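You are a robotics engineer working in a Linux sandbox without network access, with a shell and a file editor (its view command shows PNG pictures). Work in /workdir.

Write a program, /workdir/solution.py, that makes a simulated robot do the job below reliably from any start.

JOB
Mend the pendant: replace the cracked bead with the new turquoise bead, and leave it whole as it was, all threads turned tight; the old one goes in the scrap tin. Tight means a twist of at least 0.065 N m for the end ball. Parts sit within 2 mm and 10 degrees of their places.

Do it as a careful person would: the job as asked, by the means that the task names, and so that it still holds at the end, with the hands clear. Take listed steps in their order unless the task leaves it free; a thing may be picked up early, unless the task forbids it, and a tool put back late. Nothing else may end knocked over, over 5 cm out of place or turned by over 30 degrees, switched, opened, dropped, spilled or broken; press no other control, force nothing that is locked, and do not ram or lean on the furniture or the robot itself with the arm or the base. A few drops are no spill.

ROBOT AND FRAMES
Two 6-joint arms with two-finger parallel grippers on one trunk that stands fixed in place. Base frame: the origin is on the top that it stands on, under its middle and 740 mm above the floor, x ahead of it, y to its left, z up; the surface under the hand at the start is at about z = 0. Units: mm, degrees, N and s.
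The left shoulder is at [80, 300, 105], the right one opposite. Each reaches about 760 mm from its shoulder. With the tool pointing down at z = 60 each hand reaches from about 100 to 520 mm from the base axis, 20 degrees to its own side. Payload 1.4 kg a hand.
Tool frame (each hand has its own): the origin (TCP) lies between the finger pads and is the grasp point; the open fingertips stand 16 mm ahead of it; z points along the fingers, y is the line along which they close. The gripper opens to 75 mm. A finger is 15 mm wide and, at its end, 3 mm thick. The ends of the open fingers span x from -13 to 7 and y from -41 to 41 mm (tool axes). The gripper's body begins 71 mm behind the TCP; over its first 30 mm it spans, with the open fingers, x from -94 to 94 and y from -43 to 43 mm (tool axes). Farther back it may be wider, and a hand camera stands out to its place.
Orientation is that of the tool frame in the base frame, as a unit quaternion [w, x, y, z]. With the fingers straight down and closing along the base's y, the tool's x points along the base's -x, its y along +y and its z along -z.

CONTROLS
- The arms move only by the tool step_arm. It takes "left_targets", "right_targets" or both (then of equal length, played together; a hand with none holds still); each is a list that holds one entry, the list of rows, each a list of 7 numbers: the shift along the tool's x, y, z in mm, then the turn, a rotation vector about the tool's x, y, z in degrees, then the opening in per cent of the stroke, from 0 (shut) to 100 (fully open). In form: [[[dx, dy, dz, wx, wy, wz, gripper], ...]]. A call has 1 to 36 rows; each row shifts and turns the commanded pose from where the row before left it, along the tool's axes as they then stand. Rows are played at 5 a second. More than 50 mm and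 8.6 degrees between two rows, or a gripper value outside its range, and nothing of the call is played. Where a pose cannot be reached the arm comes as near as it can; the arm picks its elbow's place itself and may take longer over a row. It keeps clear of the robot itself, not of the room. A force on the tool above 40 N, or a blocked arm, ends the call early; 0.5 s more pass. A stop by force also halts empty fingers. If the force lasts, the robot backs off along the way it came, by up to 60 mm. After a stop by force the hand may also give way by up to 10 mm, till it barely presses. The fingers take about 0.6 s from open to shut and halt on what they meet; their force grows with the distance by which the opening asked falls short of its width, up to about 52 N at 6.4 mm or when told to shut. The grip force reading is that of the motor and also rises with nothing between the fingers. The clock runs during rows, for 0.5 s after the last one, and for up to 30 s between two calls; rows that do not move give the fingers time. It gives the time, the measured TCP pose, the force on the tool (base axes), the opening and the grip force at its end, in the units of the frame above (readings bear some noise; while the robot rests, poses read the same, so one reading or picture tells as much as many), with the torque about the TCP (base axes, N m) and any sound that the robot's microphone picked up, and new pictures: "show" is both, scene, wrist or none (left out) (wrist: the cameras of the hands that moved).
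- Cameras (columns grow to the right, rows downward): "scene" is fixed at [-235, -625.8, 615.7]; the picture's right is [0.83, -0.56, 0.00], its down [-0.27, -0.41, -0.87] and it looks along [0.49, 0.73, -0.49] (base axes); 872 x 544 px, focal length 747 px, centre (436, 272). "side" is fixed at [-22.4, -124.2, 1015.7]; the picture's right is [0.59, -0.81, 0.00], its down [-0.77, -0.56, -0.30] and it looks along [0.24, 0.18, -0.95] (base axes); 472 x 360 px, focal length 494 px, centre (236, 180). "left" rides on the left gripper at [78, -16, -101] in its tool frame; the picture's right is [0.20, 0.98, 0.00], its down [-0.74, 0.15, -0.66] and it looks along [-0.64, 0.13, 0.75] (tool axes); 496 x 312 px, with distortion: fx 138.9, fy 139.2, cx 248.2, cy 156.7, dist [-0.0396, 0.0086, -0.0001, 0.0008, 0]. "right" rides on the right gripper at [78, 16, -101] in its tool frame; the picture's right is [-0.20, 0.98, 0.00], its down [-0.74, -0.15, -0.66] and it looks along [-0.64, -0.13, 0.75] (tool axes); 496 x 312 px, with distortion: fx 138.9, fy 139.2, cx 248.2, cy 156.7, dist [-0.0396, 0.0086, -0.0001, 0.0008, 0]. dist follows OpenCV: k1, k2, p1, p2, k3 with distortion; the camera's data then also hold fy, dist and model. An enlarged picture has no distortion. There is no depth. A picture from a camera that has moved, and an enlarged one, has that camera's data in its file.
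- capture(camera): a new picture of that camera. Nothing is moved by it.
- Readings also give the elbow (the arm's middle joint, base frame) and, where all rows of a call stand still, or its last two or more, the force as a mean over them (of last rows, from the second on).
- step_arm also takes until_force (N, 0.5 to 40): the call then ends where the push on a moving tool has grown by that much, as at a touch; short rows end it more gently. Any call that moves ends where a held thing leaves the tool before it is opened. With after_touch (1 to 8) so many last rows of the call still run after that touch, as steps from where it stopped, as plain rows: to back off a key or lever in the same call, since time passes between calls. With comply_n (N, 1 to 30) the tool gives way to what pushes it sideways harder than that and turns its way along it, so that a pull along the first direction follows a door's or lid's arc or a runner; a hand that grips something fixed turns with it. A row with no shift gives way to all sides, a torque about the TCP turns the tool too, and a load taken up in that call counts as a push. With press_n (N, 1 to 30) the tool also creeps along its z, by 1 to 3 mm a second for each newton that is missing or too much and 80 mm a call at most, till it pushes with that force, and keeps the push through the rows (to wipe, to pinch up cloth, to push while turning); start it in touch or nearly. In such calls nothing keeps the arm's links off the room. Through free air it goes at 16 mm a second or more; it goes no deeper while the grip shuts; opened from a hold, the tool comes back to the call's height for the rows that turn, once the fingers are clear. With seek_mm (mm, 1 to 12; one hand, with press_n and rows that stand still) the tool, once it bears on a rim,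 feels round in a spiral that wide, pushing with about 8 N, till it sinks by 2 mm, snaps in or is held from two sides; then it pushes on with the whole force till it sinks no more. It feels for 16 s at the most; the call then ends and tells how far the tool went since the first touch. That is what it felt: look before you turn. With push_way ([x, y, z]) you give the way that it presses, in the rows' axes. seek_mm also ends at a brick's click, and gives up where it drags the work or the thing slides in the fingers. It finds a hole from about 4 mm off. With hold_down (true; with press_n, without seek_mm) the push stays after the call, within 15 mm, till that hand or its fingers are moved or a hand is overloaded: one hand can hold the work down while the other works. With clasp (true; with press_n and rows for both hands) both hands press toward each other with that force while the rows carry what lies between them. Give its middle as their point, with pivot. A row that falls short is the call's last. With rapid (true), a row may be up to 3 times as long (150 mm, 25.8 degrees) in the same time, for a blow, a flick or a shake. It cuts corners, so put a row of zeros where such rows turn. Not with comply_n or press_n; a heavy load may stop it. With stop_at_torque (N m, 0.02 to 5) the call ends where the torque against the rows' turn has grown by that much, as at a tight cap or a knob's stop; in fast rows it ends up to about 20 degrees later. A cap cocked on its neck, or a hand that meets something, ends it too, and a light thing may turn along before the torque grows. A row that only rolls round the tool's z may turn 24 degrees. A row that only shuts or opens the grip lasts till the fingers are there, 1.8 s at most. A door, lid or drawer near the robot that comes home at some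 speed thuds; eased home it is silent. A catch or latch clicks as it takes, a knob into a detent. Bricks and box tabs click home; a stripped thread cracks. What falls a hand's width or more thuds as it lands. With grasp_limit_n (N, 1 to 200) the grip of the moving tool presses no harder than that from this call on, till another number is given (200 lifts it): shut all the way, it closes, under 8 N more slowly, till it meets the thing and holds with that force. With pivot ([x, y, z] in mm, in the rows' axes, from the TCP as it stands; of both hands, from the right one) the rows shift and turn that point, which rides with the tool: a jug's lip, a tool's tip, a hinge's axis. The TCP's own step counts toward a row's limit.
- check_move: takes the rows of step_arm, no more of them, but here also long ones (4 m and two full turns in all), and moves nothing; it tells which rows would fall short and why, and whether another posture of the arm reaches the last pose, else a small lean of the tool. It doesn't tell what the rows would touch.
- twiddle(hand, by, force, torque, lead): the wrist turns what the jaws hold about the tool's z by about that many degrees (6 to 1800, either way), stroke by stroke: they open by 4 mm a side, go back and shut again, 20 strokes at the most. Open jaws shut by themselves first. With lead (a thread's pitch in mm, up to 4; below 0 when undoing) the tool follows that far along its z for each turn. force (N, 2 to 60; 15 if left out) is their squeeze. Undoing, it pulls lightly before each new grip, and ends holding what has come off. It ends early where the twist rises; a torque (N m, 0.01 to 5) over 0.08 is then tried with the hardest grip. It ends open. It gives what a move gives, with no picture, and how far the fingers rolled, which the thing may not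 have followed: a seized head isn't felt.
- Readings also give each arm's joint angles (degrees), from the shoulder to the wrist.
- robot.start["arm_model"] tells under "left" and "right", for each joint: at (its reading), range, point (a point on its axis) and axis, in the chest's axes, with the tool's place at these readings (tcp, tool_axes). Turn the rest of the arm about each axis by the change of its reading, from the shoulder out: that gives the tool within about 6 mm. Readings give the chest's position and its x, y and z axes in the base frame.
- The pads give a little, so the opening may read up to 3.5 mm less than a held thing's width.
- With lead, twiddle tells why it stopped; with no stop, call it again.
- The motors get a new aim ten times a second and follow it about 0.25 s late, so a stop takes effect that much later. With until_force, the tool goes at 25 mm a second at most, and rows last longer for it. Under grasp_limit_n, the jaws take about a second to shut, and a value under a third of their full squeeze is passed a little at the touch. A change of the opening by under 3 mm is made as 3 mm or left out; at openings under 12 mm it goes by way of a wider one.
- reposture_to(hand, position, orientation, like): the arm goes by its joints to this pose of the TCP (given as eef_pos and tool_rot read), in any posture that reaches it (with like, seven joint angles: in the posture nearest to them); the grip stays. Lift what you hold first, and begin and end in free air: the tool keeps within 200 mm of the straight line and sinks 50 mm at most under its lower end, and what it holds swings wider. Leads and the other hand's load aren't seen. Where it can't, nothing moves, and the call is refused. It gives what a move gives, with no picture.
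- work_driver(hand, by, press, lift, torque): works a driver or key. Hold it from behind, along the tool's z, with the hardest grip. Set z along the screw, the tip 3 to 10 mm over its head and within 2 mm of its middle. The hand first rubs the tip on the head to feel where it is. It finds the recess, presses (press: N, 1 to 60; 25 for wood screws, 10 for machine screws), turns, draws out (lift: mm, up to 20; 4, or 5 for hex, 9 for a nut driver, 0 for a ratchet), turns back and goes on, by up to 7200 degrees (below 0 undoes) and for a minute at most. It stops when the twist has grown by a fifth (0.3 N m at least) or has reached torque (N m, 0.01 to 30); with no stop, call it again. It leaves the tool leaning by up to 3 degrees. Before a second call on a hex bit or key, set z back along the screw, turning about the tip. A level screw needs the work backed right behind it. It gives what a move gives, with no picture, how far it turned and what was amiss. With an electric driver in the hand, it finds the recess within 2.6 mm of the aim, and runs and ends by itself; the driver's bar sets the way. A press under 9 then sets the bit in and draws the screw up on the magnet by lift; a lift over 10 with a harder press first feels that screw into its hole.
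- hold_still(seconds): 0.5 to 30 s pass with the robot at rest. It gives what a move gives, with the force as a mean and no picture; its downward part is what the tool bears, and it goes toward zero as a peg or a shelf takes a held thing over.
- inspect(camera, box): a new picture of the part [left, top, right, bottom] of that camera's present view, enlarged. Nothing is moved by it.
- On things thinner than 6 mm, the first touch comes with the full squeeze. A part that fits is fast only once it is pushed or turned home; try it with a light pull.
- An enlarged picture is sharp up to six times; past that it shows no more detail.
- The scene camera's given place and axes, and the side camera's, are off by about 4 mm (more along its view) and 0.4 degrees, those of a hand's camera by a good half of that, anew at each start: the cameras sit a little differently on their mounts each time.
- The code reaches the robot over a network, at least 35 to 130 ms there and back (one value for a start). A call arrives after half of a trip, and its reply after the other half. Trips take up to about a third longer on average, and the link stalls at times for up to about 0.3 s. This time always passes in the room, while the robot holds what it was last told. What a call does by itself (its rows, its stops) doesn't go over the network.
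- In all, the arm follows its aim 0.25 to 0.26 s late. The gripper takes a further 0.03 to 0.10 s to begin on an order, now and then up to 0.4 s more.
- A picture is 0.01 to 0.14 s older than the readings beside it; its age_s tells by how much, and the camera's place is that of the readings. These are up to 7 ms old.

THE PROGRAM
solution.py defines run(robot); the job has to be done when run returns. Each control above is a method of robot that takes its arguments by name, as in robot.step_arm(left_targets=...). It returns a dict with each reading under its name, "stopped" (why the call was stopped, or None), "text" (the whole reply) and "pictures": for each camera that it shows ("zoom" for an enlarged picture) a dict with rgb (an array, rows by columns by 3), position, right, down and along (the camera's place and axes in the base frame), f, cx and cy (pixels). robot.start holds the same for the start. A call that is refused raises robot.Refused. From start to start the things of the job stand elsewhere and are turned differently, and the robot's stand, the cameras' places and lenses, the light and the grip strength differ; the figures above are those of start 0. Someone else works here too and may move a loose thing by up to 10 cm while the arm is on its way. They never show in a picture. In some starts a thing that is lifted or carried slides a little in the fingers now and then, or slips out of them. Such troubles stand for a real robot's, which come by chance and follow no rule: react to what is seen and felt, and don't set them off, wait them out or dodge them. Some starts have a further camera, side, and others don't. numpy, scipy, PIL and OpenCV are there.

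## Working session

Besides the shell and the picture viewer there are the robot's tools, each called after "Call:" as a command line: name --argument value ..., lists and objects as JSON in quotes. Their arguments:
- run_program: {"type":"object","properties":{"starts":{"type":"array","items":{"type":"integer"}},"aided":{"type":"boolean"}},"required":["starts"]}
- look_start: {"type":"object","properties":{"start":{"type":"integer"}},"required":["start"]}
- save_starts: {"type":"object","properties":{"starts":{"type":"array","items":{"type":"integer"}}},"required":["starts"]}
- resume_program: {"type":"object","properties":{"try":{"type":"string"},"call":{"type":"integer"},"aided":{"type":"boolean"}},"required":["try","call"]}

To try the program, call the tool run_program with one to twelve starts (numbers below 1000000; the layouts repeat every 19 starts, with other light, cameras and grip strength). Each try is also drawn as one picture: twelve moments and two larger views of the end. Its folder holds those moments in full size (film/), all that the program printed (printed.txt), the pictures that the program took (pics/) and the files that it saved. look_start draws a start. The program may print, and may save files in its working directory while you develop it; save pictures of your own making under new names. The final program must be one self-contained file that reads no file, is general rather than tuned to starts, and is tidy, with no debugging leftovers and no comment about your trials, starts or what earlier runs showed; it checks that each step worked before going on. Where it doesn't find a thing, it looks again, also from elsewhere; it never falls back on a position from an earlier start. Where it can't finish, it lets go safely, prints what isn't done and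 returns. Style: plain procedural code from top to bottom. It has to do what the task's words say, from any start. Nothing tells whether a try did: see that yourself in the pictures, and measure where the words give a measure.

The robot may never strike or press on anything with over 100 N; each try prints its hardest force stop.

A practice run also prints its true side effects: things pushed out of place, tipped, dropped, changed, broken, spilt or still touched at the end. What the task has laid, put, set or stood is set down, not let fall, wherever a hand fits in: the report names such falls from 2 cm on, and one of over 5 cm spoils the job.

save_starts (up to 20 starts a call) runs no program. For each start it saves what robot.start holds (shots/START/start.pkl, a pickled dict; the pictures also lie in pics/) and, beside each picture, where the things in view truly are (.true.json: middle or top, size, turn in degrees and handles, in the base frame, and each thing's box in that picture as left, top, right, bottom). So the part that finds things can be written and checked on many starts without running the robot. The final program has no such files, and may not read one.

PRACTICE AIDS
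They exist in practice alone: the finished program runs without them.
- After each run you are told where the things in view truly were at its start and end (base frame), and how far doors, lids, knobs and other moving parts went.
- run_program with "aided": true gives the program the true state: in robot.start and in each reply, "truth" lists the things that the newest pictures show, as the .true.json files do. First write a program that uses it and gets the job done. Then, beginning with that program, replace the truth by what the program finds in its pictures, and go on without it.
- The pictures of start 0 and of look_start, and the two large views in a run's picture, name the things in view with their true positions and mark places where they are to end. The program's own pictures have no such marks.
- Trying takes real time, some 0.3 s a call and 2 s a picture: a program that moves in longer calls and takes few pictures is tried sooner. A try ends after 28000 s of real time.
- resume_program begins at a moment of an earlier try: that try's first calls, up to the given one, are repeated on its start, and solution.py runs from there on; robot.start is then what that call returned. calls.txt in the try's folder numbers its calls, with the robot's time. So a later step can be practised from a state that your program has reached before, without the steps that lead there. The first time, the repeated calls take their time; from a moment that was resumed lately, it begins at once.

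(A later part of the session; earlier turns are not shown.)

```bash
cd /workdir; python3 -c "
import json,glob
for i in range(19):
    d={}
    for f in glob.glob(f'shots/{i}/pics/*.true.json'):
        t=json.load(open(f))
        for o in (t if isinstance(t,list) else t.get('things',t)):
            d[o['name']]=o
    print(i)
    for k,o in d.items(): print('   ',{a:b for a,b in o.items() if a!='box'})
" | head -220
```

```text
0
    {'name': 'pendant clamp', 'centre': [116.0, 39.0, 63.0], 'size': [90.0, 70.0, 125.0], 'yaw': -113.0, 'tilt': 0, 'foot_top_z': [0.0, 125.0]}
    {'name': 'onyx bead', 'centre': [116.0, 39.0, 66.0], 'size': [18.0, 17.0, 15.0], 'yaw': -113.0, 'tilt': 0, 'foot_top_z': [58.0, 73.0]}
    {'name': 'spacer bead', 'centre': [116.0, 39.0, 79.0], 'size': [14.0, 13.0, 12.0], 'yaw': -113.0, 'tilt': 0, 'foot_top_z': [73.0, 85.0]}
    {'name': 'turquoise bead', 'centre': [262.0, 144.0, 16.0], 'size': [23.0, 22.0, 19.0], 'yaw': 157.0, 'tilt': 0, 'foot_top_z': [6.0, 25.0]}
    {'name': 'amber bead', 'centre': [116.0, 39.0, 112.0], 'size': [19.0, 18.0, 16.0], 'yaw': -113.0, 'tilt': 0, 'foot_top_z': [104.0, 120.0]}
    {'name': 'end ball', 'centre': [116.0, 39.0, 126.0], 'size': [14.0, 14.0, 13.0], 'yaw': -113.0, 'tilt': 0, 'foot_top_z': [120.0, 132.0]}
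    {'name': 'cracked bead', 'centre': [116.0, 39.0, 94.0], 'size': [23.0, 22.0, 19.0], 'yaw': -113.0, 'tilt': 0, 'foot_top_z': [85.0, 104.0]}
    {'name': 'scrap tin', 'centre': [285.0, -114.0, 9.0], 'size': [90.0, 90.0, 18.0], 'yaw': -109.0, 'tilt': 0, 'foot_top_z': [0.0, 18.0]}
    {'name': 'bead tray', 'centre': [255.0, 193.0, 7.0], 'size': [140.0, 120.0, 13.0], 'yaw': -90.0, 'tilt': 0, 'foot_top_z': [0.0, 13.0]}
    {'name': 'leaflet', 'centre': [517.0, -8.0, 133.0], 'size': [420.0, 193.0, 265.0], 'yaw': -95.0, 'tilt': 0, 'foot_top_z': [0.0, 265.0]}
1
    {'name': 'pendant clamp', 'centre': [261.0, 102.0, 63.0], 'size': [90.0, 70.0, 125.0], 'yaw': -82.0, 'tilt': 0, 'foot_top_z': [0.0, 125.0]}
    {'name': 'onyx bead', 'centre': [261.0, 102.0, 66.0], 'size': [18.0, 17.0, 15.0], 'yaw': -82.0, 'tilt': 0, 'foot_top_z': [58.0, 73.0]}
    {'name': 'spacer bead', 'centre': [261.0, 102.0, 79.0], 'size': [14.0, 13.0, 12.0], 'yaw': -82.0, 'tilt': 0, 'foot_top_z': [73.0, 85.0]}
    {'name': 'turquoise bead', 'centre': [216.0, 189.0, 16.0], 'size': [23.0, 22.0, 19.0], 'yaw': 40.0, 'tilt': 0, 'foot_top_z': [6.0, 25.0]}
    {'name': 'amber bead', 'centre': [261.0, 102.0, 112.0], 'size': [19.0, 18.0, 16.0], 'yaw': -82.0, 'tilt': 0, 'foot_top_z': [104.0, 120.0]}
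    {'name': 'end ball', 'centre': [261.0, 102.0, 126.0], 'size': [14.0, 14.0, 13.0], 'yaw': -82.0, 'tilt': 0, 'foot_top_z': [120.0, 132.0]}
    {'name': 'cracked bead', 'centre': [261.0, 102.0, 94.0], 'size': [23.0, 22.0, 19.0], 'yaw': -82.0, 'tilt': 0, 'foot_top_z': [85.0, 104.0]}
    {'name': 'scrap tin', 'centre': [207.0, -84.0, 9.0], 'size': [90.0, 90.0, 18.0], 'yaw': -97.0, 'tilt': 0, 'foot_top_z': [0.0, 18.0]}
    {'name': 'bead tray', 'centre': [220.0, 240.0, 7.0], 'size': [140.0, 120.0, 13.0], 'yaw': -90.0, 'tilt': 0, 'foot_top_z': [0.0, 13.0]}
    {'name': 'leaflet', 'centre': [425.0, 145.0, 133.0], 'size': [420.0, 193.0, 265.0], 'yaw': -93.0, 'tilt': 0, 'foot_top_z': [0.0, 265.0]}
2
    {'name': 'pendant clamp', 'centre': [144.0, 61.0, 63.0], 'size': [90.0, 70.0, 125.0], 'yaw': -111.0, 'tilt': 0, 'foot_top_z': [0.0, 125.0]}
    {'name': 'onyx bead', 'centre': [144.0, 61.0, 66.0], 'size': [18.0, 17.0, 15.0], 'yaw': -111.0, 'tilt': 0, 'foot_top_z': [58.0, 73.0]}
    {'name': 'spacer bead', 'centre': [144.0, 61.0, 79.0], 'size': [14.0, 13.0, 12.0], 'yaw': -111.0, 'tilt': 0, 'foot_top_z': [73.0, 85.0]}
    {'name': 'turquoise bead', 'centre': [242.0, 165.0, 16.0], 'size': [23.0, 22.0, 19.0], 'yaw': -121.0, 'tilt': 0, 'foot_top_z': [6.0, 25.0]}
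    {'name': 'amber bead', 'centre': [144.0, 61.0, 112.0], 'size': [19.0, 18.0, 16.0], 'yaw': -111.0, 'tilt': 0, 'foot_top_z': [104.0, 120.0]}
    {'name': 'end ball', 'centre': [144.0, 61.0, 126.0], 'size': [14.0, 14.0, 13.0], 'yaw': -111.0, 'tilt': 0, 'foot_top_z': [120.0, 132.0]}
    {'name': 'cracked bead', 'centre': [144.0, 61.0, 94.0], 'size': [23.0, 22.0, 19.0], 'yaw': -111.0, 'tilt': 0, 'foot_top_z': [85.0, 104.0]}
    {'name': 'scrap tin', 'centre': [283.0, -64.0, 9.0], 'size': [90.0, 90.0, 18.0], 'yaw': -179.0, 'tilt': 0, 'foot_top_z': [0.0, 18.0]}
    {'name': 'bead tray', 'centre': [270.0, 190.0, 7.0], 'size': [140.0, 120.0, 13.0], 'yaw': -90.0, 'tilt': 0, 'foot_top_z': [0.0, 13.0]}
    {'name': 'leaflet', 'centre': [513.0, -74.0, 133.0], 'size': [420.0, 193.0, 265.0], 'yaw': -106.0, 'tilt': 0, 'foot_top_z': [0.0, 265.0]}
3
    {'name': 'pendant clamp', 'centre': [173.0, -44.0, 63.0], 'size': [90.0, 70.0, 125.0], 'yaw': -88.0, 'tilt': 0, 'foot_top_z': [0.0, 125.0]}
    {'name': 'onyx bead', 'centre': [173.0, -44.0, 66.0], 'size': [18.0, 17.0, 15.0], 'yaw': -88.0, 'tilt': 0, 'foot_top_z': [58.0, 73.0]}
    {'name': 'spacer bead', 'centre': [173.0, -44.0, 79.0], 'size': [14.0, 13.0, 12.0], 'yaw': -88.0, 'tilt': 0, 'foot_top_z': [73.0, 85.0]}
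    {'name': 'turquoise bead', 'centre': [188.0, 163.0, 16.0], 'size': [23.0, 22.0, 19.0], 'yaw': -21.0, 'tilt': 0, 'foot_top_z': [6.0, 25.0]}
    {'name': 'amber bead', 'centre': [173.0, -44.0, 112.0], 'size': [19.0, 18.0, 16.0], 'yaw': -88.0, 'tilt': 0, 'foot_top_z': [104.0, 120.0]}
    {'name': 'end ball', 'centre': [173.0, -44.0, 126.0], 'size': [14.0, 14.0, 13.0], 'yaw': -88.0, 'tilt': 0, 'foot_top_z': [120.0, 132.0]}
    {'name': 'cracked bead', 'centre': [173.0, -44.0, 94.0], 'size': [23.0, 22.0, 19.0], 'yaw': -88.0, 'tilt': 0, 'foot_top_z': [85.0, 104.0]}
    {'name': 'scrap tin', 'centre': [200.0, -163.0, 9.0], 'size': [90.0, 90.0, 18.0], 'yaw': -97.0, 'tilt': 0, 'foot_top_z': [0.0, 18.0]}
    {'name': 'bead tray', 'centre': [216.0, 143.0, 7.0], 'size': [140.0, 120.0, 13.0], 'yaw': -94.0, 'tilt': 0, 'foot_top_z': [0.0, 13.0]}
    {'name': 'leaflet', 'centre': [411.0, 15.0, 133.0], 'size': [420.0, 193.0, 265.0], 'yaw': -89.0, 'tilt': 0, 'foot_top_z': [0.0, 265.0]}
4
    {'name': 'pendant clamp', 'centre': [435.0, 160.0, 63.0], 'size': [90.0, 70.0, 125.0], 'yaw': 141.0, 'tilt': 0, 'foot_top_z': [0.0, 125.0]}
    {'name': 'onyx bead', 'centre': [435.0, 160.0, 66.0], 'size': [18.0, 17.0, 15.0], 'yaw': 141.0, 'tilt': 0, 'foot_top_z': [58.0, 73.0]}
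    {'name': 'spacer bead', 'centre': [435.0, 160.0, 79.0], 'size': [14.0, 13.0, 12.0], 'yaw': 141.0, 'tilt': 0, 'foot_top_z': [73.0, 85.0]}
    {'name': 'turquoise bead', 'centre': [582.0, 50.0, 16.0], 'size': [23.0, 22.0, 19.0], 'yaw': -84.0, 'tilt': 0, 'foot_top_z': [6.0, 25.0]}
    {'name': 'amber bead', 'centre': [435.0, 160.0, 112.0], 'size': [19.0, 18.0, 16.0], 'yaw': 141.0, 'tilt': 0, 'foot_top_z': [104.0, 120.0]}
    {'name': 'end ball', 'centre': [435.0, 160.0, 126.0], 'size': [14.0, 14.0, 13.0], 'yaw': 141.0, 'tilt': 0, 'foot_top_z': [120.0, 132.0]}
    {'name': 'cracked bead', 'centre': [435.0, 160.0, 94.0], 'size': [23.0, 22.0, 19.0], 'yaw': 141.0, 'tilt': 0, 'foot_top_z': [85.0, 104.0]}
    {'name': 'scrap tin', 'centre': [292.0, 59.0, 9.0], 'size': [90.0, 90.0, 18.0], 'yaw': 152.0, 'tilt': 0, 'foot_top_z': [0.0, 18.0]}
    {'name': 'leaflet', 'centre': [345.0, -162.0, 133.0], 'size': [420.0, 193.0, 265.0], 'yaw': -177.0, 'tilt': 0, 'foot_top_z': [0.0, 265.0]}
    {'name': 'bead tray', 'centre': [587.0, 48.0, 7.0], 'size': [140.0, 120.0, 13.0], 'yaw': -171.0, 'tilt': 0, 'foot_top_z': [0.0, 13.0]}
5
    {'name': 'pendant clamp', 'centre': [151.0, 97.0, 63.0], 'size': [90.0, 70.0, 125.0], 'yaw': -101.0, 'tilt': 0, 'foot_top_z': [0.0, 125.0]}
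    {'name': 'onyx bead', 'centre': [151.0, 97.0, 66.0], 'size': [18.0, 17.0, 15.0], 'yaw': -101.0, 'tilt': 0, 'foot_top_z': [58.0, 73.0]}
    {'name': 'spacer bead', 'centre': [151.0, 97.0, 79.0], 'size': [14.0, 13.0, 12.0], 'yaw': -101.0, 'tilt': 0, 'foot_top_z': [73.0, 85.0]}
    {'name': 'turquoise bead', 'centre': [211.0, 240.0, 16.0], 'size': [23.0, 22.0, 19.0], 'yaw': -111.0, 'tilt': 0, 'foot_top_z': [6.0, 25.0]}
    {'name': 'amber bead', 'centre': [151.0, 97.0, 112.0], 'size': [19.0, 18.0, 16.0], 'yaw': -101.0, 'tilt': 0, 'foot_top_z': [104.0, 120.0]}
    {'name': 'end ball', 'centre': [151.0, 97.0, 126.0], 'size': [14.0, 14.0, 13.0], 'yaw': -101.0, 'tilt': 0, 'foot_top_z': [120.0, 132.0]}
    {'name': 'cracked bead', 'centre': [151.0, 97.0, 94.0], 'size': [23.0, 22.0, 19.0], 'yaw': -101.0, 'tilt': 0, 'foot_top_z': [85.0, 104.0]}
    {'name': 'scrap tin', 'centre': [174.0, -64.0, 9.0], 'size': [90.0, 90.0, 18.0], 'yaw': -107.0, 'tilt': 0, 'foot_top_z': [0.0, 18.0]}
    {'name': 'leaflet', 'centre': [404.0, 185.0, 133.0], 'size': [420.0, 193.0, 265.0], 'yaw': -90.0, 'tilt': 0, 'foot_top_z': [0.0, 265.0]}
    {'name': 'bead tray', 'centre': [206.0, 252.0, 7.0], 'size': [140.0, 120.0, 13.0], 'yaw': -83.0, 'tilt': 0, 'foot_top_z': [0.0, 13.0]}
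6
    {'name': 'pendant clamp', 'centre': [129.0, -28.0, 63.0], 'size': [90.0, 70.0, 125.0], 'yaw': -63.0, 'tilt': 0, 'foot_top_z': [0.0, 125.0]}
    {'name': 'onyx bead', 'centre': [129.0, -28.0, 66.0], 'size': [18.0, 17.0, 15.0], 'yaw': -63.0, 'tilt': 0, 'foot_top_z': [58.0, 73.0]}
    {'name': 'spacer bead', 'centre': [129.0, -28.0, 79.0], 'size': [14.0, 13.0, 12.0], 'yaw': -63.0, 'tilt': 0, 'foot_top_z': [73.0, 85.0]}
    {'name': 'turquoise bead', 'centre': [319.0, 138.0, 10.0], 'size': [23.0, 22.0, 19.0], 'yaw': -6.0, 'tilt': 180, 'foot_top_z': [0.0, 19.0]}
    {'name': 'amber bead', 'centre': [129.0, -28.0, 112.0], 'size': [19.0, 18.0, 16.0], 'yaw': -63.0, 'tilt': 0, 'foot_top_z': [104.0, 120.0]}
    {'name': 'end ball', 'centre': [129.0, -28.0, 126.0], 'size': [14.0, 14.0, 13.0], 'yaw': -63.0, 'tilt': 0, 'foot_top_z': [120.0, 132.0]}
    {'name': 'cracked bead', 'centre': [129.0, -28.0, 94.0], 'size': [23.0, 22.0, 19.0], 'yaw': -63.0, 'tilt': 0, 'foot_top_z': [85.0, 104.0]}
    {'name': 'scrap tin', 'centre': [223.0, -186.0, 9.0], 'size': [90.0, 90.0, 18.0], 'yaw': -60.0, 'tilt': 0, 'foot_top_z': [0.0, 18.0]}
    {'name': 'bead tray', 'centre': [226.0, 129.0, 7.0], 'size': [140.0, 120.0, 13.0], 'yaw': -99.0, 'tilt': 0, 'foot_top_z': [0.0, 13.0]}
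    {'name': 'leaflet', 'centre': [460.0, -73.0, 133.0], 'size': [420.0, 193.0, 265.0], 'yaw': -91.0, 'tilt': 0, 'foot_top_z': [0.0, 265.0]}
7
    {'name': 'pendant clamp', 'centre': [251.0, 89.0, 63.0], 'size': [90.0, 70.0, 125.0], 'yaw': -110.0, 'tilt': 0, 'foot_top_z': [0.0, 125.0]}
    {'name': 'onyx bead', 'centre': [251.0, 89.0, 66.0], 'size': [18.0, 17.0, 15.0], 'yaw': -110.0, 'tilt': 0, 'foot_top_z': [58.0, 73.0]}
    {'name': 'spacer bead', 'centre': [251.0, 89.0, 79.0], 'size': [14.0, 13.0, 12.0], 'yaw': -110.0, 'tilt': 0, 'foot_top_z': [73.0, 85.0]}
    {'name': 'turquoise bead', 'centre': [252.0, 246.0, 16.0], 'size': [23.0, 22.0, 19.0], 'yaw': -22.0, 'tilt': 0, 'foot_top_z': [6.0, 25.0]}
    {'name': 'amber bead', 'centre': [251.0, 89.0, 112.0], 'size': [19.0, 18.0, 16.0], 'yaw': -110.0, 'tilt': 0, 'foot_top_z': [104.0, 120.0]}
    {'name': 'end ball', 'centre': [251.0, 89.0, 126.0], 'size': [14.0, 14.0, 13.0], 'yaw': -110.0, 'tilt': 0, 'foot_top_z': [120.0, 132.0]}
    {'name': 'cracked bead', 'centre': [251.0, 89.0, 94.0], 'size': [23.0, 22.0, 19.0], 'yaw': -110.0, 'tilt': 0, 'foot_top_z': [85.0, 104.0]}
    {'name': 'scrap tin', 'centre': [241.0, -67.0, 9.0], 'size': [90.0, 90.0, 18.0], 'yaw': -94.0, 'tilt': 0, 'foot_top_z': [0.0, 18.0]}
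    {'name': 'bead tray', 'centre': [254.0, 244.0, 7.0], 'size': [140.0, 120.0, 13.0], 'yaw': -74.0, 'tilt': 0, 'foot_top_z': [0.0, 13.0]}
    {'name': 'leaflet', 'centre': [492.0, 111.0, 133.0], 'size': [420.0, 193.0, 265.0], 'yaw': -79.0, 'tilt': 0, 'foot_top_z': [0.0, 265.0]}
8
    {'name': 'pendant clamp', 'centre': [172.0, -25.0, 63.0], 'size': [90.0, 70.0, 125.0], 'yaw': -103.0, 'tilt': 0, 'foot_top_z': [0.0, 125.0]}
    {'name': 'onyx bead', 'centre': [172.0, -25.0, 66.0], 'size': [18.0, 17.0, 15.0], 'yaw': -103.0, 'tilt': 0, 'foot_top_z': [58.0, 73.0]}
    {'name': 'spacer bead', 'centre': [172.0, -25.0, 79.0], 'size': [14.0, 13.0, 12.0], 'yaw': -103.0, 'tilt': 0, 'foot_top_z': [73.0, 85.0]}
    {'name': 'turquoise bead', 'centre': [172.0, 136.0, 16.0], 'size': [23.0, 22.0, 19.0], 'yaw': -179.0, 'tilt': 0, 'foot_top_z': [6.0, 25.0]}
    {'name': 'amber bead', 'centre': [172.0, -25.0, 112.0], 'size': [19.0, 18.0, 16.0], 'yaw': -103.0, 'tilt': 0, 'foot_top_z': [104.0, 120.0]}
    {'name': 'end ball', 'centre': [172.0, -25.0, 126.0], 'size': [14.0, 14.0, 13.0], 'yaw': -103.0, 'tilt': 0, 'foot_top_z': [120.0, 132.0]}
    {'name': 'cracked bead', 'centre': [172.0, -25.0, 94.0], 'size': [23.0, 22.0, 19.0], 'yaw': -103.0, 'tilt': 0, 'foot_top_z': [85.0, 104.0]}
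    {'name': 'scrap tin', 'centre': [207.0, -170.0, 9.0], 'size': [90.0, 90.0, 18.0], 'yaw': -118.0, 'tilt': 0, 'foot_top_z': [0.0, 18.0]}
    {'name': 'bead tray', 'centre': [214.0, 131.0, 7.0], 'size': [140.0, 120.0, 13.0], 'yaw': -94.0, 'tilt': 0, 'foot_top_z': [0.0, 13.0]}
    {'name': 'leaflet', 'centre': [439.0, 6.0, 133.0], 'size': [420.0, 193.0, 265.0], 'yaw': -100.0, 'tilt': 0, 'foot_top_z': [0.0, 265.0]}
9
    {'name': 'pendant clamp', 'centre': [109.0, 38.0, 63.0], 'size': [90.0, 70.0, 125.0], 'yaw': -76.0, 'tilt': 0, 'foot_top_z': [0.0, 125.0]}
    {'name': 'onyx bead', 'centre': [109.0, 38.0, 66.0], 'size': [18.0, 17.0, 15.0], 'yaw': -76.0, 'tilt': 0, 'foot_top_z': [58.0, 73.0]}
    {'name': 'spacer bead', 'centre': [109.0, 38.0, 79.0], 'size': [14.0, 13.0, 12.0], 'yaw': -76.0, 'tilt': 0, 'foot_top_z': [73.0, 85.0]}
    {'name': 'turquoise bead', 'centre': [216.0, 139.0, 16.0], 'size': [23.0, 22.0, 19.0], 'yaw': 29.0, 'tilt': 0, 'foot_top_z': [6.0, 25.0]}
    {'name': 'amber bead', 'centre': [109.0, 38.0, 112.0], 'size': [19.0, 18.0, 16.0], 'yaw': -76.0, 'tilt': 0, 'foot_top_z': [104.0, 120.0]}
    {'name': 'end ball', 'centre': [109.0, 38.0, 126.0], 'size': [14.0, 14.0, 13.0], 'yaw': -76.0, 'tilt': 0, 'foot_top_z': [120.0, 132.0]}
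    {'name': 'cracked bead', 'centre': [109.0, 38.0, 94.0], 'size': [23.0, 22.0, 19.0], 'yaw': -76.0, 'tilt': 0, 'foot_top_z': [85.0, 104.0]}
    {'name': 'scrap tin', 'centre': [212.0, -123.0, 9.0], 'size': [90.0, 90.0, 18.0], 'yaw': -98.0, 'tilt': 0, 'foot_top_z': [0.0, 18.0]}
    {'name': 'bead tray', 'centre': [189.0, 189.0, 7.0], 'size': [140.0, 120.0, 13.0], 'yaw': -91.0, 'tilt': 0, 'foot_top_z': [0.0, 13.0]}
    {'name': 'leaflet', 'centre': [471.0, -80.0, 133.0], 'size': [420.0, 193.0, 265.0], 'yaw': -89.0, 'tilt': 0, 'foot_top_z': [0.0, 265.0]}
10
    {'name': 'pendant clamp', 'centre': [81.0, -119.0, 63.0], 'size': [90.0, 70.0, 125.0], 'yaw': -86.0, 'tilt': 0, 'foot_top_z': [0.0, 125.0]}
    {'name': 'onyx bead', 'centre': [81.0, -119.0, 66.0], 'size': [18.0, 17.0, 15.0], 'yaw': -86.0, 'tilt': 0, 'foot_top_z': [58.0, 73.0]}
    {'name': 'spacer bead', 'centre': [81.0, -119.0, 79.0], 'size': [14.0, 13.0, 12.0], 'yaw': -86.0, 'tilt': 0, 'foot_top_z': [73.0, 85.0]}
    {'name': 'turquoise bead', 'centre': [190.0, 90.0, 16.0], 'size': [23.0, 22.0, 19.0], 'yaw': 164.0, 'tilt': 0, 'foot_top_z': [6.0, 25.0]}
    {'name': 'amber bead', 'centre': [81.0, -119.0, 112.0], 'size': [19.0, 18.0, 16.0], 'yaw': -86.0, 'tilt': 0, 'foot_top_z': [104.0, 120.0]}
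    {'name': 'end ball', 'centre': [81.0, -119.0, 126.0], 'size': [14.0, 14.0, 13.0], 'yaw': -86.0, 'tilt': 0, 'foot_top_z': [120.0, 132.0]}
    {'name': 'cracked bead', 'centre': [81.0, -119.0, 94.0], 'size': [23.0, 22.0, 19.0], 'yaw': -86.0, 'tilt': 0, 'foot_top_z': [85.0, 104.0]}
    {'name': 'scrap tin', 'centre': [254.0, -228.0, 9.0], 'size': [90.0, 90.0, 18.0], 'yaw': -71.0, 'tilt': 0, 'foot_top_z': [0.0, 18.0]}
    {'name': 'leaflet', 'centre': [447.0, -184.0, 133.0], 'size': [420.0, 193.0, 265.0], 'yaw': -88.0, 'tilt': 0, 'foot_top_z': [0.0, 265.0]}
    {'name': 'bead tray', 'centre': [212.0, 78.0, 7.0], 'size': [140.0, 120.0, 13.0], 'yaw': -106.0, 'tilt': 0, 'foot_top_z': [0.0, 13.0]}
11
    {'name': 'pendant clamp', 'centre': [214.0, 25.0, 63.0], 'size': [90.0, 70.0, 125.0], 'yaw': -109.0, 'tilt': 0, 'foot_top_z': [0.0, 125.0]}
    {'name': 'onyx bead', 'centre': [214.0, 25.0, 66.0], 'size': [18.0, 17.0, 15.0], 'yaw': -109.0, 'tilt': 0, 'foot_top_z': [58.0, 73.0]}
    {'name': 'spacer bead', 'centre': [214.0, 25.0, 79.0], 'size': [14.0, 13.0, 12.0], 'yaw': -109.0, 'tilt': 0, 'foot_top_z': [73.0, 85.0]}
    {'name': 'turquoise bead', 'centre': [245.0, 187.0, 16.0], 'size': [23.0, 22.0, 19.0], 'yaw': -65.0, 'tilt': 0, 'foot_top_z': [6.0, 25.0]}
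    {'name': 'amber bead', 'centre': [214.0, 25.0, 112.0], 'size': [19.0, 18.0, 16.0], 'yaw': -109.0, 'tilt': 0, 'foot_top_z': [104.0, 120.0]}
    {'name': 'end ball', 'centre': [214.0, 25.0, 126.0], 'size': [14.0, 14.0, 13.0], 'yaw': -109.0, 'tilt': 0, 'foot_top_z': [120.0, 132.0]}
    {'name': 'cracked bead', 'centre': [214.0, 25.0, 94.0], 'size': [23.0, 22.0, 19.0], 'yaw': -109.0, 'tilt': 0, 'foot_top_z': [85.0, 104.0]}
    {'name': 'scrap tin', 'centre': [307.0, -135.0, 9.0], 'size': [90.0, 90.0, 18.0], 'yaw': -76.0, 'tilt': 0, 'foot_top_z': [0.0, 18.0]}
    {'name': 'bead tray', 'centre': [275.0, 200.0, 7.0], 'size': [140.0, 120.0, 13.0], 'yaw': -109.0, 'tilt': 0, 'foot_top_z': [0.0, 13.0]}
    {'name': 'leaflet', 'centre': [524.0, -67.0, 133.0], 'size': [420.0, 193.0, 265.0], 'yaw': -81.0, 'tilt': 0, 'foot_top_z': [0.0, 265.0]}
12
    {'name': 'pendant clamp', 'centre': [260.0, 36.0, 63.0], 'size': [90.0, 70.0, 125.0], 'yaw': -97.0, 'tilt': 0, 'foot_top_z': [0.0, 125.0]}
    {'name': 'onyx bead', 'centre': [260.0, 36.0, 66.0], 'size': [18.0, 17.0, 15.0], 'yaw': -97.0, 'tilt': 0, 'foot_top_z': [58.0, 73.0]}
    {'name': 'spacer bead', 'centre': [260.0, 36.0, 79.0], 'size': [14.0, 13.0, 12.0], 'yaw': -97.0, 'tilt': 0, 'foot_top_z': [73.0, 85.0]}
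    {'name': 'turquoise bead', 'centre': [238.0, 196.0, 16.0], 'size': [23.0, 22.0, 19.0], 'yaw': 6.0, 'tilt': 0, 'foot_top_z': [6.0, 25.0]}
    {'name': 'amber bead', 'centre': [260.0, 36.0, 112.0], 'size': [19.0, 18.0, 16.0], 'yaw': -97.0, 'tilt': 0, 'foot_top_z': [104.0, 120.0]}
    {'name': 'end ball', 'centre': [260.0, 36.0, 126.0], 'size': [14.0, 14.0, 13.0], 'yaw': -97.0, 'tilt': 0, 'foot_top_z': [120.0, 132.0]}
    {'name': 'cracked bead', 'centre': [260.0, 36.0, 94.0], 'size': [23.0, 22.0, 19.0], 'yaw': -97.0, 'tilt': 0, 'foot_top_z': [85.0, 104.0]}
    {'name': 'scrap tin', 'centre': [268.0, -123.0, 9.0], 'size': [90.0, 90.0, 18.0], 'yaw': -102.0, 'tilt': 0, 'foot_top_z': [0.0, 18.0]}
    {'name': 'bead tray', 'centre': [232.0, 195.0, 7.0], 'size': [140.0, 120.0, 13.0], 'yaw': -102.0, 'tilt': 0, 'foot_top_z': [0.0, 13.0]}
    {'name': 'leaflet', 'centre': [502.0, 30.0, 133.0], 'size': [420.0, 193.0, 265.0], 'yaw': -74.0, 'tilt': 0, 'foot_top_z': [0.0, 265.0]}
13
    {'name': 'pendant clamp', 'centre': [146.0, 58.0, 63.0], 'size': [90.0, 70.0, 125.0], 'yaw': -69.0, 'tilt': 0, 'foot_top_z': [0.0, 125.0]}
    {'name': 'onyx bead', 'centre': [146.0, 58.0, 66.0], 'size': [18.0, 17.0, 15.0], 'yaw': -69.0, 'tilt': 0, 'foot_top_z': [58.0, 73.0]}
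    {'name': 'spacer bead', 'centre': [146.0, 58.0, 79.0], 'size': [14.0, 13.0, 12.0], 'yaw': -69.0, 'tilt': 0, 'foot_top_z': [73.0, 85.0]}
    {'name': 'turquoise bead', 'centre': [276.0, 240.0, 16.0], 'size': [23.0, 22.0, 19.0], 'yaw': 34.0, 'tilt': 0, 'foot_top_z': [6.0, 25.0]}
    {'name': 'amber bead', 'centre': [146.0, 58.0, 112.0], 'size': [19.0, 18.0, 16.0], 'yaw': -69.0, 'tilt': 0, 'foot_top_z': [104.0, 120.0]}
    {'name': 'end ball', 'centre': [146.0, 58.0, 126.0], 'size': [14.0, 14.0, 13.0], 'yaw': -69.0, 'tilt': 0, 'foot_top_z': [120.0, 132.0]}
    {'name': 'cracked bead', 'centre': [146.0, 58.0, 94.0], 'size': [23.0, 22.0, 19.0], 'yaw': -69.0, 'tilt': 0, 'foot_top_z': [85.0, 104.0]}
    {'name': 'scrap tin', 'centre': [285.0, -42.0, 9.0], 'size': [90.0, 90.0, 18.0], 'yaw': -87.0, 'tilt': 0, 'foot_top_z': [0.0, 18.0]}
    {'name': 'bead tray', 'centre': [252.0, 261.0, 7.0], 'size': [140.0, 120.0, 13.0], 'yaw': -102.0, 'tilt': 0, 'foot_top_z': [0.0, 13.0]}
    {'name': 'leaflet', 'centre': [465.0, 126.0, 133.0], 'size': [420.0, 193.0, 265.0], 'yaw': -93.0, 'tilt': 0, 'foot_top_z': [0.0, 265.0]}
14
    {'name': 'pendant clamp', 'centre': [119.0, 118.0, 63.0], 'size': [90.0, 70.0, 125.0], 'yaw': -71.0, 'tilt': 0, 'foot_top_z': [0.0, 125.0]}
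    {'name': 'onyx bead', 'centre': [119.0, 118.0, 66.0], 'size': [18.0, 17.0, 15.0], 'yaw': -71.0, 'tilt': 0, 'foot_top_z': [58.0, 73.0]}
    {'name': 'spacer bead', 'centre': [119.0, 118.0, 79.0], 'size': [14.0, 13.0, 12.0], 'yaw': -71.0, 'tilt': 0, 'foot_top_z': [73.0, 85.0]}
    {'name': 'turquoise bead', 'centre': [229.0, 318.0, 16.0], 'size': [23.0, 22.0, 19.0], 'yaw': -109.0, 'tilt': 0, 'foot_top_z': [6.0, 25.0]}
    {'name': 'amber bead', 'centre': [119.0, 118.0, 112.0], 'size': [19.0, 18.0, 16.0], 'yaw': -71.0, 'tilt': 0, 'foot_top_z': [104.0, 120.0]}
    {'name': 'end ball', 'centre': [119.0, 118.0, 126.0], 'size': [14.0, 14.0, 13.0], 'yaw': -71.0, 'tilt': 0, 'foot_top_z': [120.0, 132.0]}
    {'name': 'cracked bead', 'centre': [119.0, 118.0, 94.0], 'size': [23.0, 22.0, 19.0], 'yaw': -71.0, 'tilt': 0, 'foot_top_z': [85.0, 104.0]}
    {'name': 'scrap tin', 'centre': [300.0, -5.0, 9.0], 'size': [90.0, 90.0, 18.0], 'yaw': -58.0, 'tilt': 0, 'foot_top_z': [0.0, 18.0]}
    {'name': 'bead tray', 'centre': [270.0, 296.0, 7.0], 'size': [140.0, 120.0, 13.0], 'yaw': -96.0, 'tilt': 0, 'foot_top_z': [0.0, 13.0]}
    {'name': 'leaflet', 'centre': [486.0, 2.0, 133.0], 'size': [420.0, 193.0, 265.0], 'yaw': -92.0, 'tilt': 0, 'foot_top_z': [0.0, 265.0]}
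15
    {'name': 'pendant clamp', 'centre': [131.0, 69.0, 63.0], 'size': [90.0, 70.0, 125.0], 'yaw': -64.0, 'tilt': 0, 'foot_top_z': [0.0, 125.0]}
    {'name': 'onyx bead', 'centre': [131.0, 69.0, 66.0], 'size': [18.0, 17.0, 15.0], 'yaw': -64.0, 'tilt': 0, 'foot_top_z': [58.0, 73.0]}
    {'name': 'turquoise bead', 'centre': [238.0, 322.0, 16.0], 'size': [23.0, 22.0, 19.0], 'yaw': -5.0, 'tilt': 0, 'foot_top_z': [6.0, 25.0]}
    {'name': 'amber bead', 'centre': [131.0, 69.0, 112.0], 'size': [19.0, 18.0, 16.0], 'yaw': -64.0, 'tilt': 0, 'foot_top_z': [104.0, 120.0]}
    {'name': 'end ball', 'centre': [131.0, 69.0, 126.0], 'size': [14.0, 14.0, 13.0], 'yaw': -64.0, 'tilt': 0, 'foot_top_z': [120.0, 132.0]}
    {'name': 'cracked bead', 'centre': [131.0, 69.0, 94.0], 'size': [23.0, 22.0, 19.0], 'yaw': -64.0, 'tilt': 0, 'foot_top_z': [85.0, 104.0]}
    {'name': 'scrap tin', 'centre': [264.0, -9.0, 9.0], 'size': [90.0, 90.0, 18.0], 'yaw': -73.0, 'tilt': 0, 'foot_top_z': [0.0, 18.0]}
    {'name': 'bead tray', 'centre': [239.0, 277.0, 7.0], 'size': [140.0, 120.0, 13.0], 'yaw': -104.0, 'tilt': 0, 'foot_top_z': [0.0, 13.0]}
    {'name': 'leaflet', 'centre': [480.0, 51.0, 133.0], 'size': [420.0, 193.0, 265.0], 'yaw': -85.0, 'tilt': 0, 'foot_top_z': [0.0, 265.0]}
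16
    {'name': 'pendant clamp', 'centre': [219.0, 51.0, 63.0], 'size': [90.0, 70.0, 125.0], 'yaw': -94.0, 'tilt': 0, 'foot_top_z': [0.0, 125.0]}
    {'name': 'onyx bead', 'centre': [219.0, 51.0, 66.0], 'size': [18.0, 17.0, 15.0], 'yaw': -94.0, 'tilt': 0, 'foot_top_z': [58.0, 73.0]}
    {'name': 'spacer bead', 'centre': [219.0, 51.0, 79.0], 'size': [14.0, 13.0, 12.0], 'yaw': -94.0, 'tilt': 0, 'foot_top_z': [73.0, 85.0]}
    {'name': 'turquoise bead', 'centre': [288.0, 163.0, 16.0], 'size': [23.0, 22.0, 19.0], 'yaw': -134.0, 'tilt': 0, 'foot_top_z': [6.0, 25.0]}
    {'name': 'amber bead', 'centre': [219.0, 51.0, 112.0], 'size': [19.0, 18.0, 16.0], 'yaw': -94.0, 'tilt': 0, 'foot_top_z': [104.0, 120.0]}
    {'name': 'end ball', 'centre': [219.0, 51.0, 126.0], 'size': [14.0, 14.0, 13.0], 'yaw': -94.0, 'tilt': 0, 'foot_top_z': [120.0, 132.0]}
    {'name': 'cracked bead', 'centre': [219.0, 51.0, 94.0], 'size': [23.0, 22.0, 19.0], 'yaw': -94.0, 'tilt': 0, 'foot_top_z': [85.0, 104.0]}
    {'name': 'scrap tin', 'centre': [267.0, -67.0, 9.0], 'size': [90.0, 90.0, 18.0], 'yaw': -86.0, 'tilt': 0, 'foot_top_z': [0.0, 18.0]}
    {'name': 'bead tray', 'centre': [276.0, 198.0, 7.0], 'size': [140.0, 120.0, 13.0], 'yaw': -96.0, 'tilt': 0, 'foot_top_z': [0.0, 13.0]}
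    {'name': 'leaflet', 'centre': [503.0, 6.0, 133.0], 'size': [420.0, 193.0, 265.0], 'yaw': -103.0, 'tilt': 0, 'foot_top_z': [0.0, 265.0]}
17
    {'name': 'pendant clamp', 'centre': [131.0, 76.0, 63.0], 'size': [90.0, 70.0, 125.0], 'yaw': -83.0, 'tilt': 0, 'foot_top_z': [0.0, 125.0]}
    {'name': 'onyx bead', 'centre': [131.0, 76.0, 66.0], 'size': [18.0, 17.0, 15.0], 'yaw': -83.0, 'tilt': 0, 'foot_top_z': [58.0, 73.0]}
    {'name': 'spacer bead', 'centre': [131.0, 76.0, 79.0], 'size': [14.0, 13.0, 12.0], 'yaw': -83.0, 'tilt': 0, 'foot_top_z': [73.0, 85.0]}
    {'name': 'turquoise bead', 'centre': [238.0, 279.0, 16.0], 'size': [23.0, 22.0, 19.0], 'yaw': -142.0, 'tilt': 0, 'foot_top_z': [6.0, 25.0]}
    {'name': 'amber bead', 'centre': [131.0, 76.0, 112.0], 'size': [19.0, 18.0, 16.0], 'yaw': -83.0, 'tilt': 0, 'foot_top_z': [104.0, 120.0]}
    {'name': 'end ball', 'centre': [131.0, 76.0, 126.0], 'size': [14.0, 14.0, 13.0], 'yaw': -83.0, 'tilt': 0, 'foot_top_z': [120.0, 132.0]}
    {'name': 'cracked bead', 'centre': [131.0, 76.0, 94.0], 'size': [23.0, 22.0, 19.0], 'yaw': -83.0, 'tilt': 0, 'foot_top_z': [85.0, 104.0]}
    {'name': 'scrap tin', 'centre': [276.0, -17.0, 9.0], 'size': [90.0, 90.0, 18.0], 'yaw': 72.0, 'tilt': 0, 'foot_top_z': [0.0, 18.0]}
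    {'name': 'bead tray', 'centre': [269.0, 250.0, 7.0], 'size': [140.0, 120.0, 13.0], 'yaw': -89.0, 'tilt': 0, 'foot_top_z': [0.0, 13.0]}
    {'name': 'leaflet', 'centre': [505.0, -12.0, 133.0], 'size': [420.0, 193.0, 265.0], 'yaw': -106.0, 'tilt': 0, 'foot_top_z': [0.0, 265.0]}
18
    {'name': 'pendant clamp', 'centre': [212.0, 41.0, 63.0], 'size': [90.0, 70.0, 125.0], 'yaw': -62.0, 'tilt': 0, 'foot_top_z': [0.0, 125.0]}
    {'name': 'onyx bead', 'centre': [212.0, 41.0, 66.0], 'size': [18.0, 17.0, 15.0], 'yaw': -62.0, 'tilt': 0, 'foot_top_z': [58.0, 73.0]}
    {'name': 'spacer bead', 'centre': [212.0, 41.0, 79.0], 'size': [14.0, 13.0, 12.0], 'yaw': -62.0, 'tilt': 0, 'foot_top_z': [73.0, 85.0]}
    {'name': 'turquoise bead', 'centre': [242.0, 146.0, 16.0], 'size': [23.0, 22.0, 19.0], 'yaw': 72.0, 'tilt': 0, 'foot_top_z': [6.0, 25.0]}
    {'name': 'amber bead', 'centre': [212.0, 41.0, 112.0], 'size': [19.0, 18.0, 16.0], 'yaw': -62.0, 'tilt': 0, 'foot_top_z': [104.0, 120.0]}
    {'name': 'end ball', 'centre': [212.0, 41.0, 126.0], 'size': [14.0, 14.0, 13.0], 'yaw': -62.0, 'tilt': 0, 'foot_top_z': [120.0, 132.0]}
    {'name': 'cracked bead', 'centre': [212.0, 41.0, 94.0], 'size': [23.0, 22.0, 19.0], 'yaw': -62.0, 'tilt': 0, 'foot_top_z': [85.0, 104.0]}
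    {'name': 'scrap tin', 'centre': [257.0, -119.0, 9.0], 'size': [90.0, 90.0, 18.0], 'yaw': -114.0, 'tilt': 0, 'foot_top_z': [0.0, 18.0]}
    {'name': 'bead tray', 'centre': [270.0, 190.0, 7.0], 'size': [140.0, 120.0, 13.0], 'yaw': -90.0, 'tilt': 0, 'foot_top_z': [0.0, 13.0]}
    {'name': 'leaflet', 'centre': [485.0, 76.0, 133.0], 'size': [420.0, 193.0, 265.0], 'yaw': -101.0, 'tilt': 0, 'foot_top_z': [0.0, 265.0]}
    {'name': 'plate tray', 'centre': [305.0, 195.0, -303.0], 'size': [130.0, 160.0, 13.0], 'yaw': -90.0, 'tilt': 0, 'foot_top_z': [-310.0, -297.0]}
```

```bash
cd /workdir; mkdir -p tmp; python3 -c "
import pickle,cv2,numpy as np
ims=[]
for i in range(19):
    s=pickle.load(open(f'shots/{i}/start.pkl','rb'))
    p=s['pictures']
    print(i,list(p),s['left_eef_pos'],s['right_eef_pos'],s['chest position'],p['scene']['position'],p['scene']['f'],p['scene']['rgb'].shape,p['side']['position'] if 'side' in p else None, p['left']['f'],p['left']['rgb'].shape)
    im=p['scene']['rgb'].copy(); cv2.putText(im,str(i),(10,40),0,1.4,(255,255,0),3)
    ims.append(cv2.resize(im,(654,408),interpolation=cv2.INTER_AREA))
ims.append(ims[0]*0);ims.append(ims[0]*0)
for k in range(2):
    rows=[np.hstack(ims[k*9+r*3:k*9+r*3+3]) for r in range(3 if k==0 else 4)]
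    cv2.imwrite(f'tmp/m{k}.png',np.vstack(rows)[:,:,::-1])
"
```

```text
0 ['scene', 'right', 'left', 'side'] [394.1, 296.5, 116.6] [397.2, -296.0, 120.5] [0.0, -0.1, 105.0] [-235.  -625.8  615.7] 747.3 (544, 872, 3) [ -22.4 -124.2 1015.7] 138.9 (312, 496, 3)
1 ['scene', 'right', 'left', 'side'] [304.3, 296.5, 131.8] [398.0, -295.8, 120.7] [0.1, 0.0, 105.0] [-167.4 -595.1  655.2] 747.3 (544, 872, 3) [-138.6   91.   956.7] 138.9 (312, 496, 3)
2 ['scene', 'right', 'left', 'side'] [397.8, 296.5, 113.3] [305.8, -297.1, 125.5] [-0.0, -0.0, 104.9] [-379.6 -353.1  692.4] 747.3 (544, 872, 3) [-61.3  77.4 985.1] 138.9 (312, 496, 3)
3 ['scene', 'right', 'left', 'side'] [399.7, 297.8, 119.7] [397.1, -296.3, 120.8] [0.0, -0.1, 105.1] [-394.5 -583.9  422.5] 747.3 (544, 872, 3) [ 488.9 -735.7  422.4] 138.9 (312, 496, 3)
4 ['scene', 'right', 'left', 'side'] [396.6, 296.4, 114.5] [397.1, -295.7, 120.3] [-0.1, -0.2, 105.2] [-168.6  298.4  760.6] 747.3 (544, 872, 3) [-356.1 -220.4  425. ] 138.9 (312, 496, 3)
5 ['scene', 'right', 'left', 'side'] [304.4, 296.9, 128.0] [397.0, -296.3, 120.6] [-0.1, 0.1, 105.1] [-159.9 -584.8  722.7] 747.3 (544, 872, 3) [-144.4   -6.1 1002.9] 138.9 (312, 496, 3)
6 ['scene', 'right', 'left', 'side'] [397.3, 295.5, 125.6] [305.5, -296.8, 126.2] [-0.1, -0.0, 105.0] [-252.1 -537.4  728.2] 747.3 (544, 872, 3) [-155.3   47.3  993.6] 138.9 (312, 496, 3)
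7 ['scene', 'right', 'left', 'side'] [305.3, 296.0, 126.2] [396.9, -295.8, 125.1] [0.1, -0.1, 105.0] [ -36.8 -470.5  807.1] 747.3 (544, 872, 3) [  298.5 -1085.    590.6] 138.9 (312, 496, 3)
8 ['scene', 'right', 'left', 'side'] [396.5, 295.6, 116.5] [397.5, -295.5, 121.6] [-0.1, -0.1, 105.1] [-350.9 -449.7  681.9] 747.3 (544, 872, 3) [-103.3  183.6  969.2] 138.9 (312, 496, 3)
9 ['scene', 'right', 'left', 'side'] [399.1, 295.8, 125.6] [306.5, -296.4, 125.9] [-0.2, 0.1, 105.1] [-259.2  518.1  757.1] 747.3 (544, 872, 3) [-210.1 -722.   512.5] 138.9 (312, 496, 3)
10 ['scene', 'right', 'left', 'side'] [396.7, 296.3, 120.1] [307.0, -298.7, 124.7] [0.0, -0.1, 105.1] [-167.8 -739.5  616.5] 747.3 (544, 872, 3) [-161.1  139.9 1018.4] 138.9 (312, 496, 3)
11 ['scene', 'right', 'left', 'side'] [397.2, 295.5, 117.1] [395.6, -296.7, 122.8] [-0.0, 0.0, 105.1] [-197.3  293.8  844. ] 747.3 (544, 872, 3) [ 266.3 -769.1  468.8] 138.9 (312, 496, 3)
12 ['scene', 'right', 'left', 'side'] [305.3, 296.5, 124.0] [396.8, -296.3, 121.5] [0.2, -0.1, 104.9] [-260.2  356.6  712.1] 747.3 (544, 872, 3) [ 100.7 -770.8  342.5] 138.9 (312, 496, 3)
13 ['scene', 'right', 'left', 'side'] [306.0, 295.6, 123.4] [397.4, -296.1, 121.6] [0.0, 0.2, 104.9] [-382.5 -521.6  599.1] 747.3 (544, 872, 3) [ 355.9 -771.9  469.9] 138.9 (312, 496, 3)
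14 ['scene', 'right', 'left', 'side'] [395.6, 296.3, 115.7] [397.6, -296.3, 120.8] [-0.0, -0.0, 105.2] [-242.  -396.3  860.2] 747.3 (544, 872, 3) [-418.   618.5  493.1] 138.9 (312, 496, 3)
15 ['scene', 'right', 'left', 'side'] [306.0, 297.1, 125.0] [399.2, -295.6, 127.1] [0.1, -0.1, 105.1] [ -93.  -456.3  878.8] 747.3 (544, 872, 3) [-180.8  -88.6 1362.4] 138.9 (312, 496, 3)
16 ['scene', 'right', 'left', 'side'] [396.5, 295.8, 114.5] [398.1, -296.1, 120.3] [-0.2, 0.1, 104.9] [-278.6 -398.2  709.8] 747.3 (544, 872, 3) [ 46.4 270.9 944.3] 138.9 (312, 496, 3)
17 ['scene', 'right', 'left', 'side'] [396.8, 296.7, 117.7] [396.8, -296.3, 123.1] [-0.1, -0.2, 104.9] [-232.  -450.4  767.8] 747.3 (544, 872, 3) [-101.8  150.7  967.9] 138.9 (312, 496, 3)
18 ['scene', 'right', 'left', 'side'] [395.1, 297.6, 111.3] [398.0, -296.4, 128.1] [-0.1, 0.1, 105.1] [-205.3 -511.9  699.9] 747.3 (544, 872, 3) [-643.8 -799.8  370.5] 138.9 (312, 496, 3)
```

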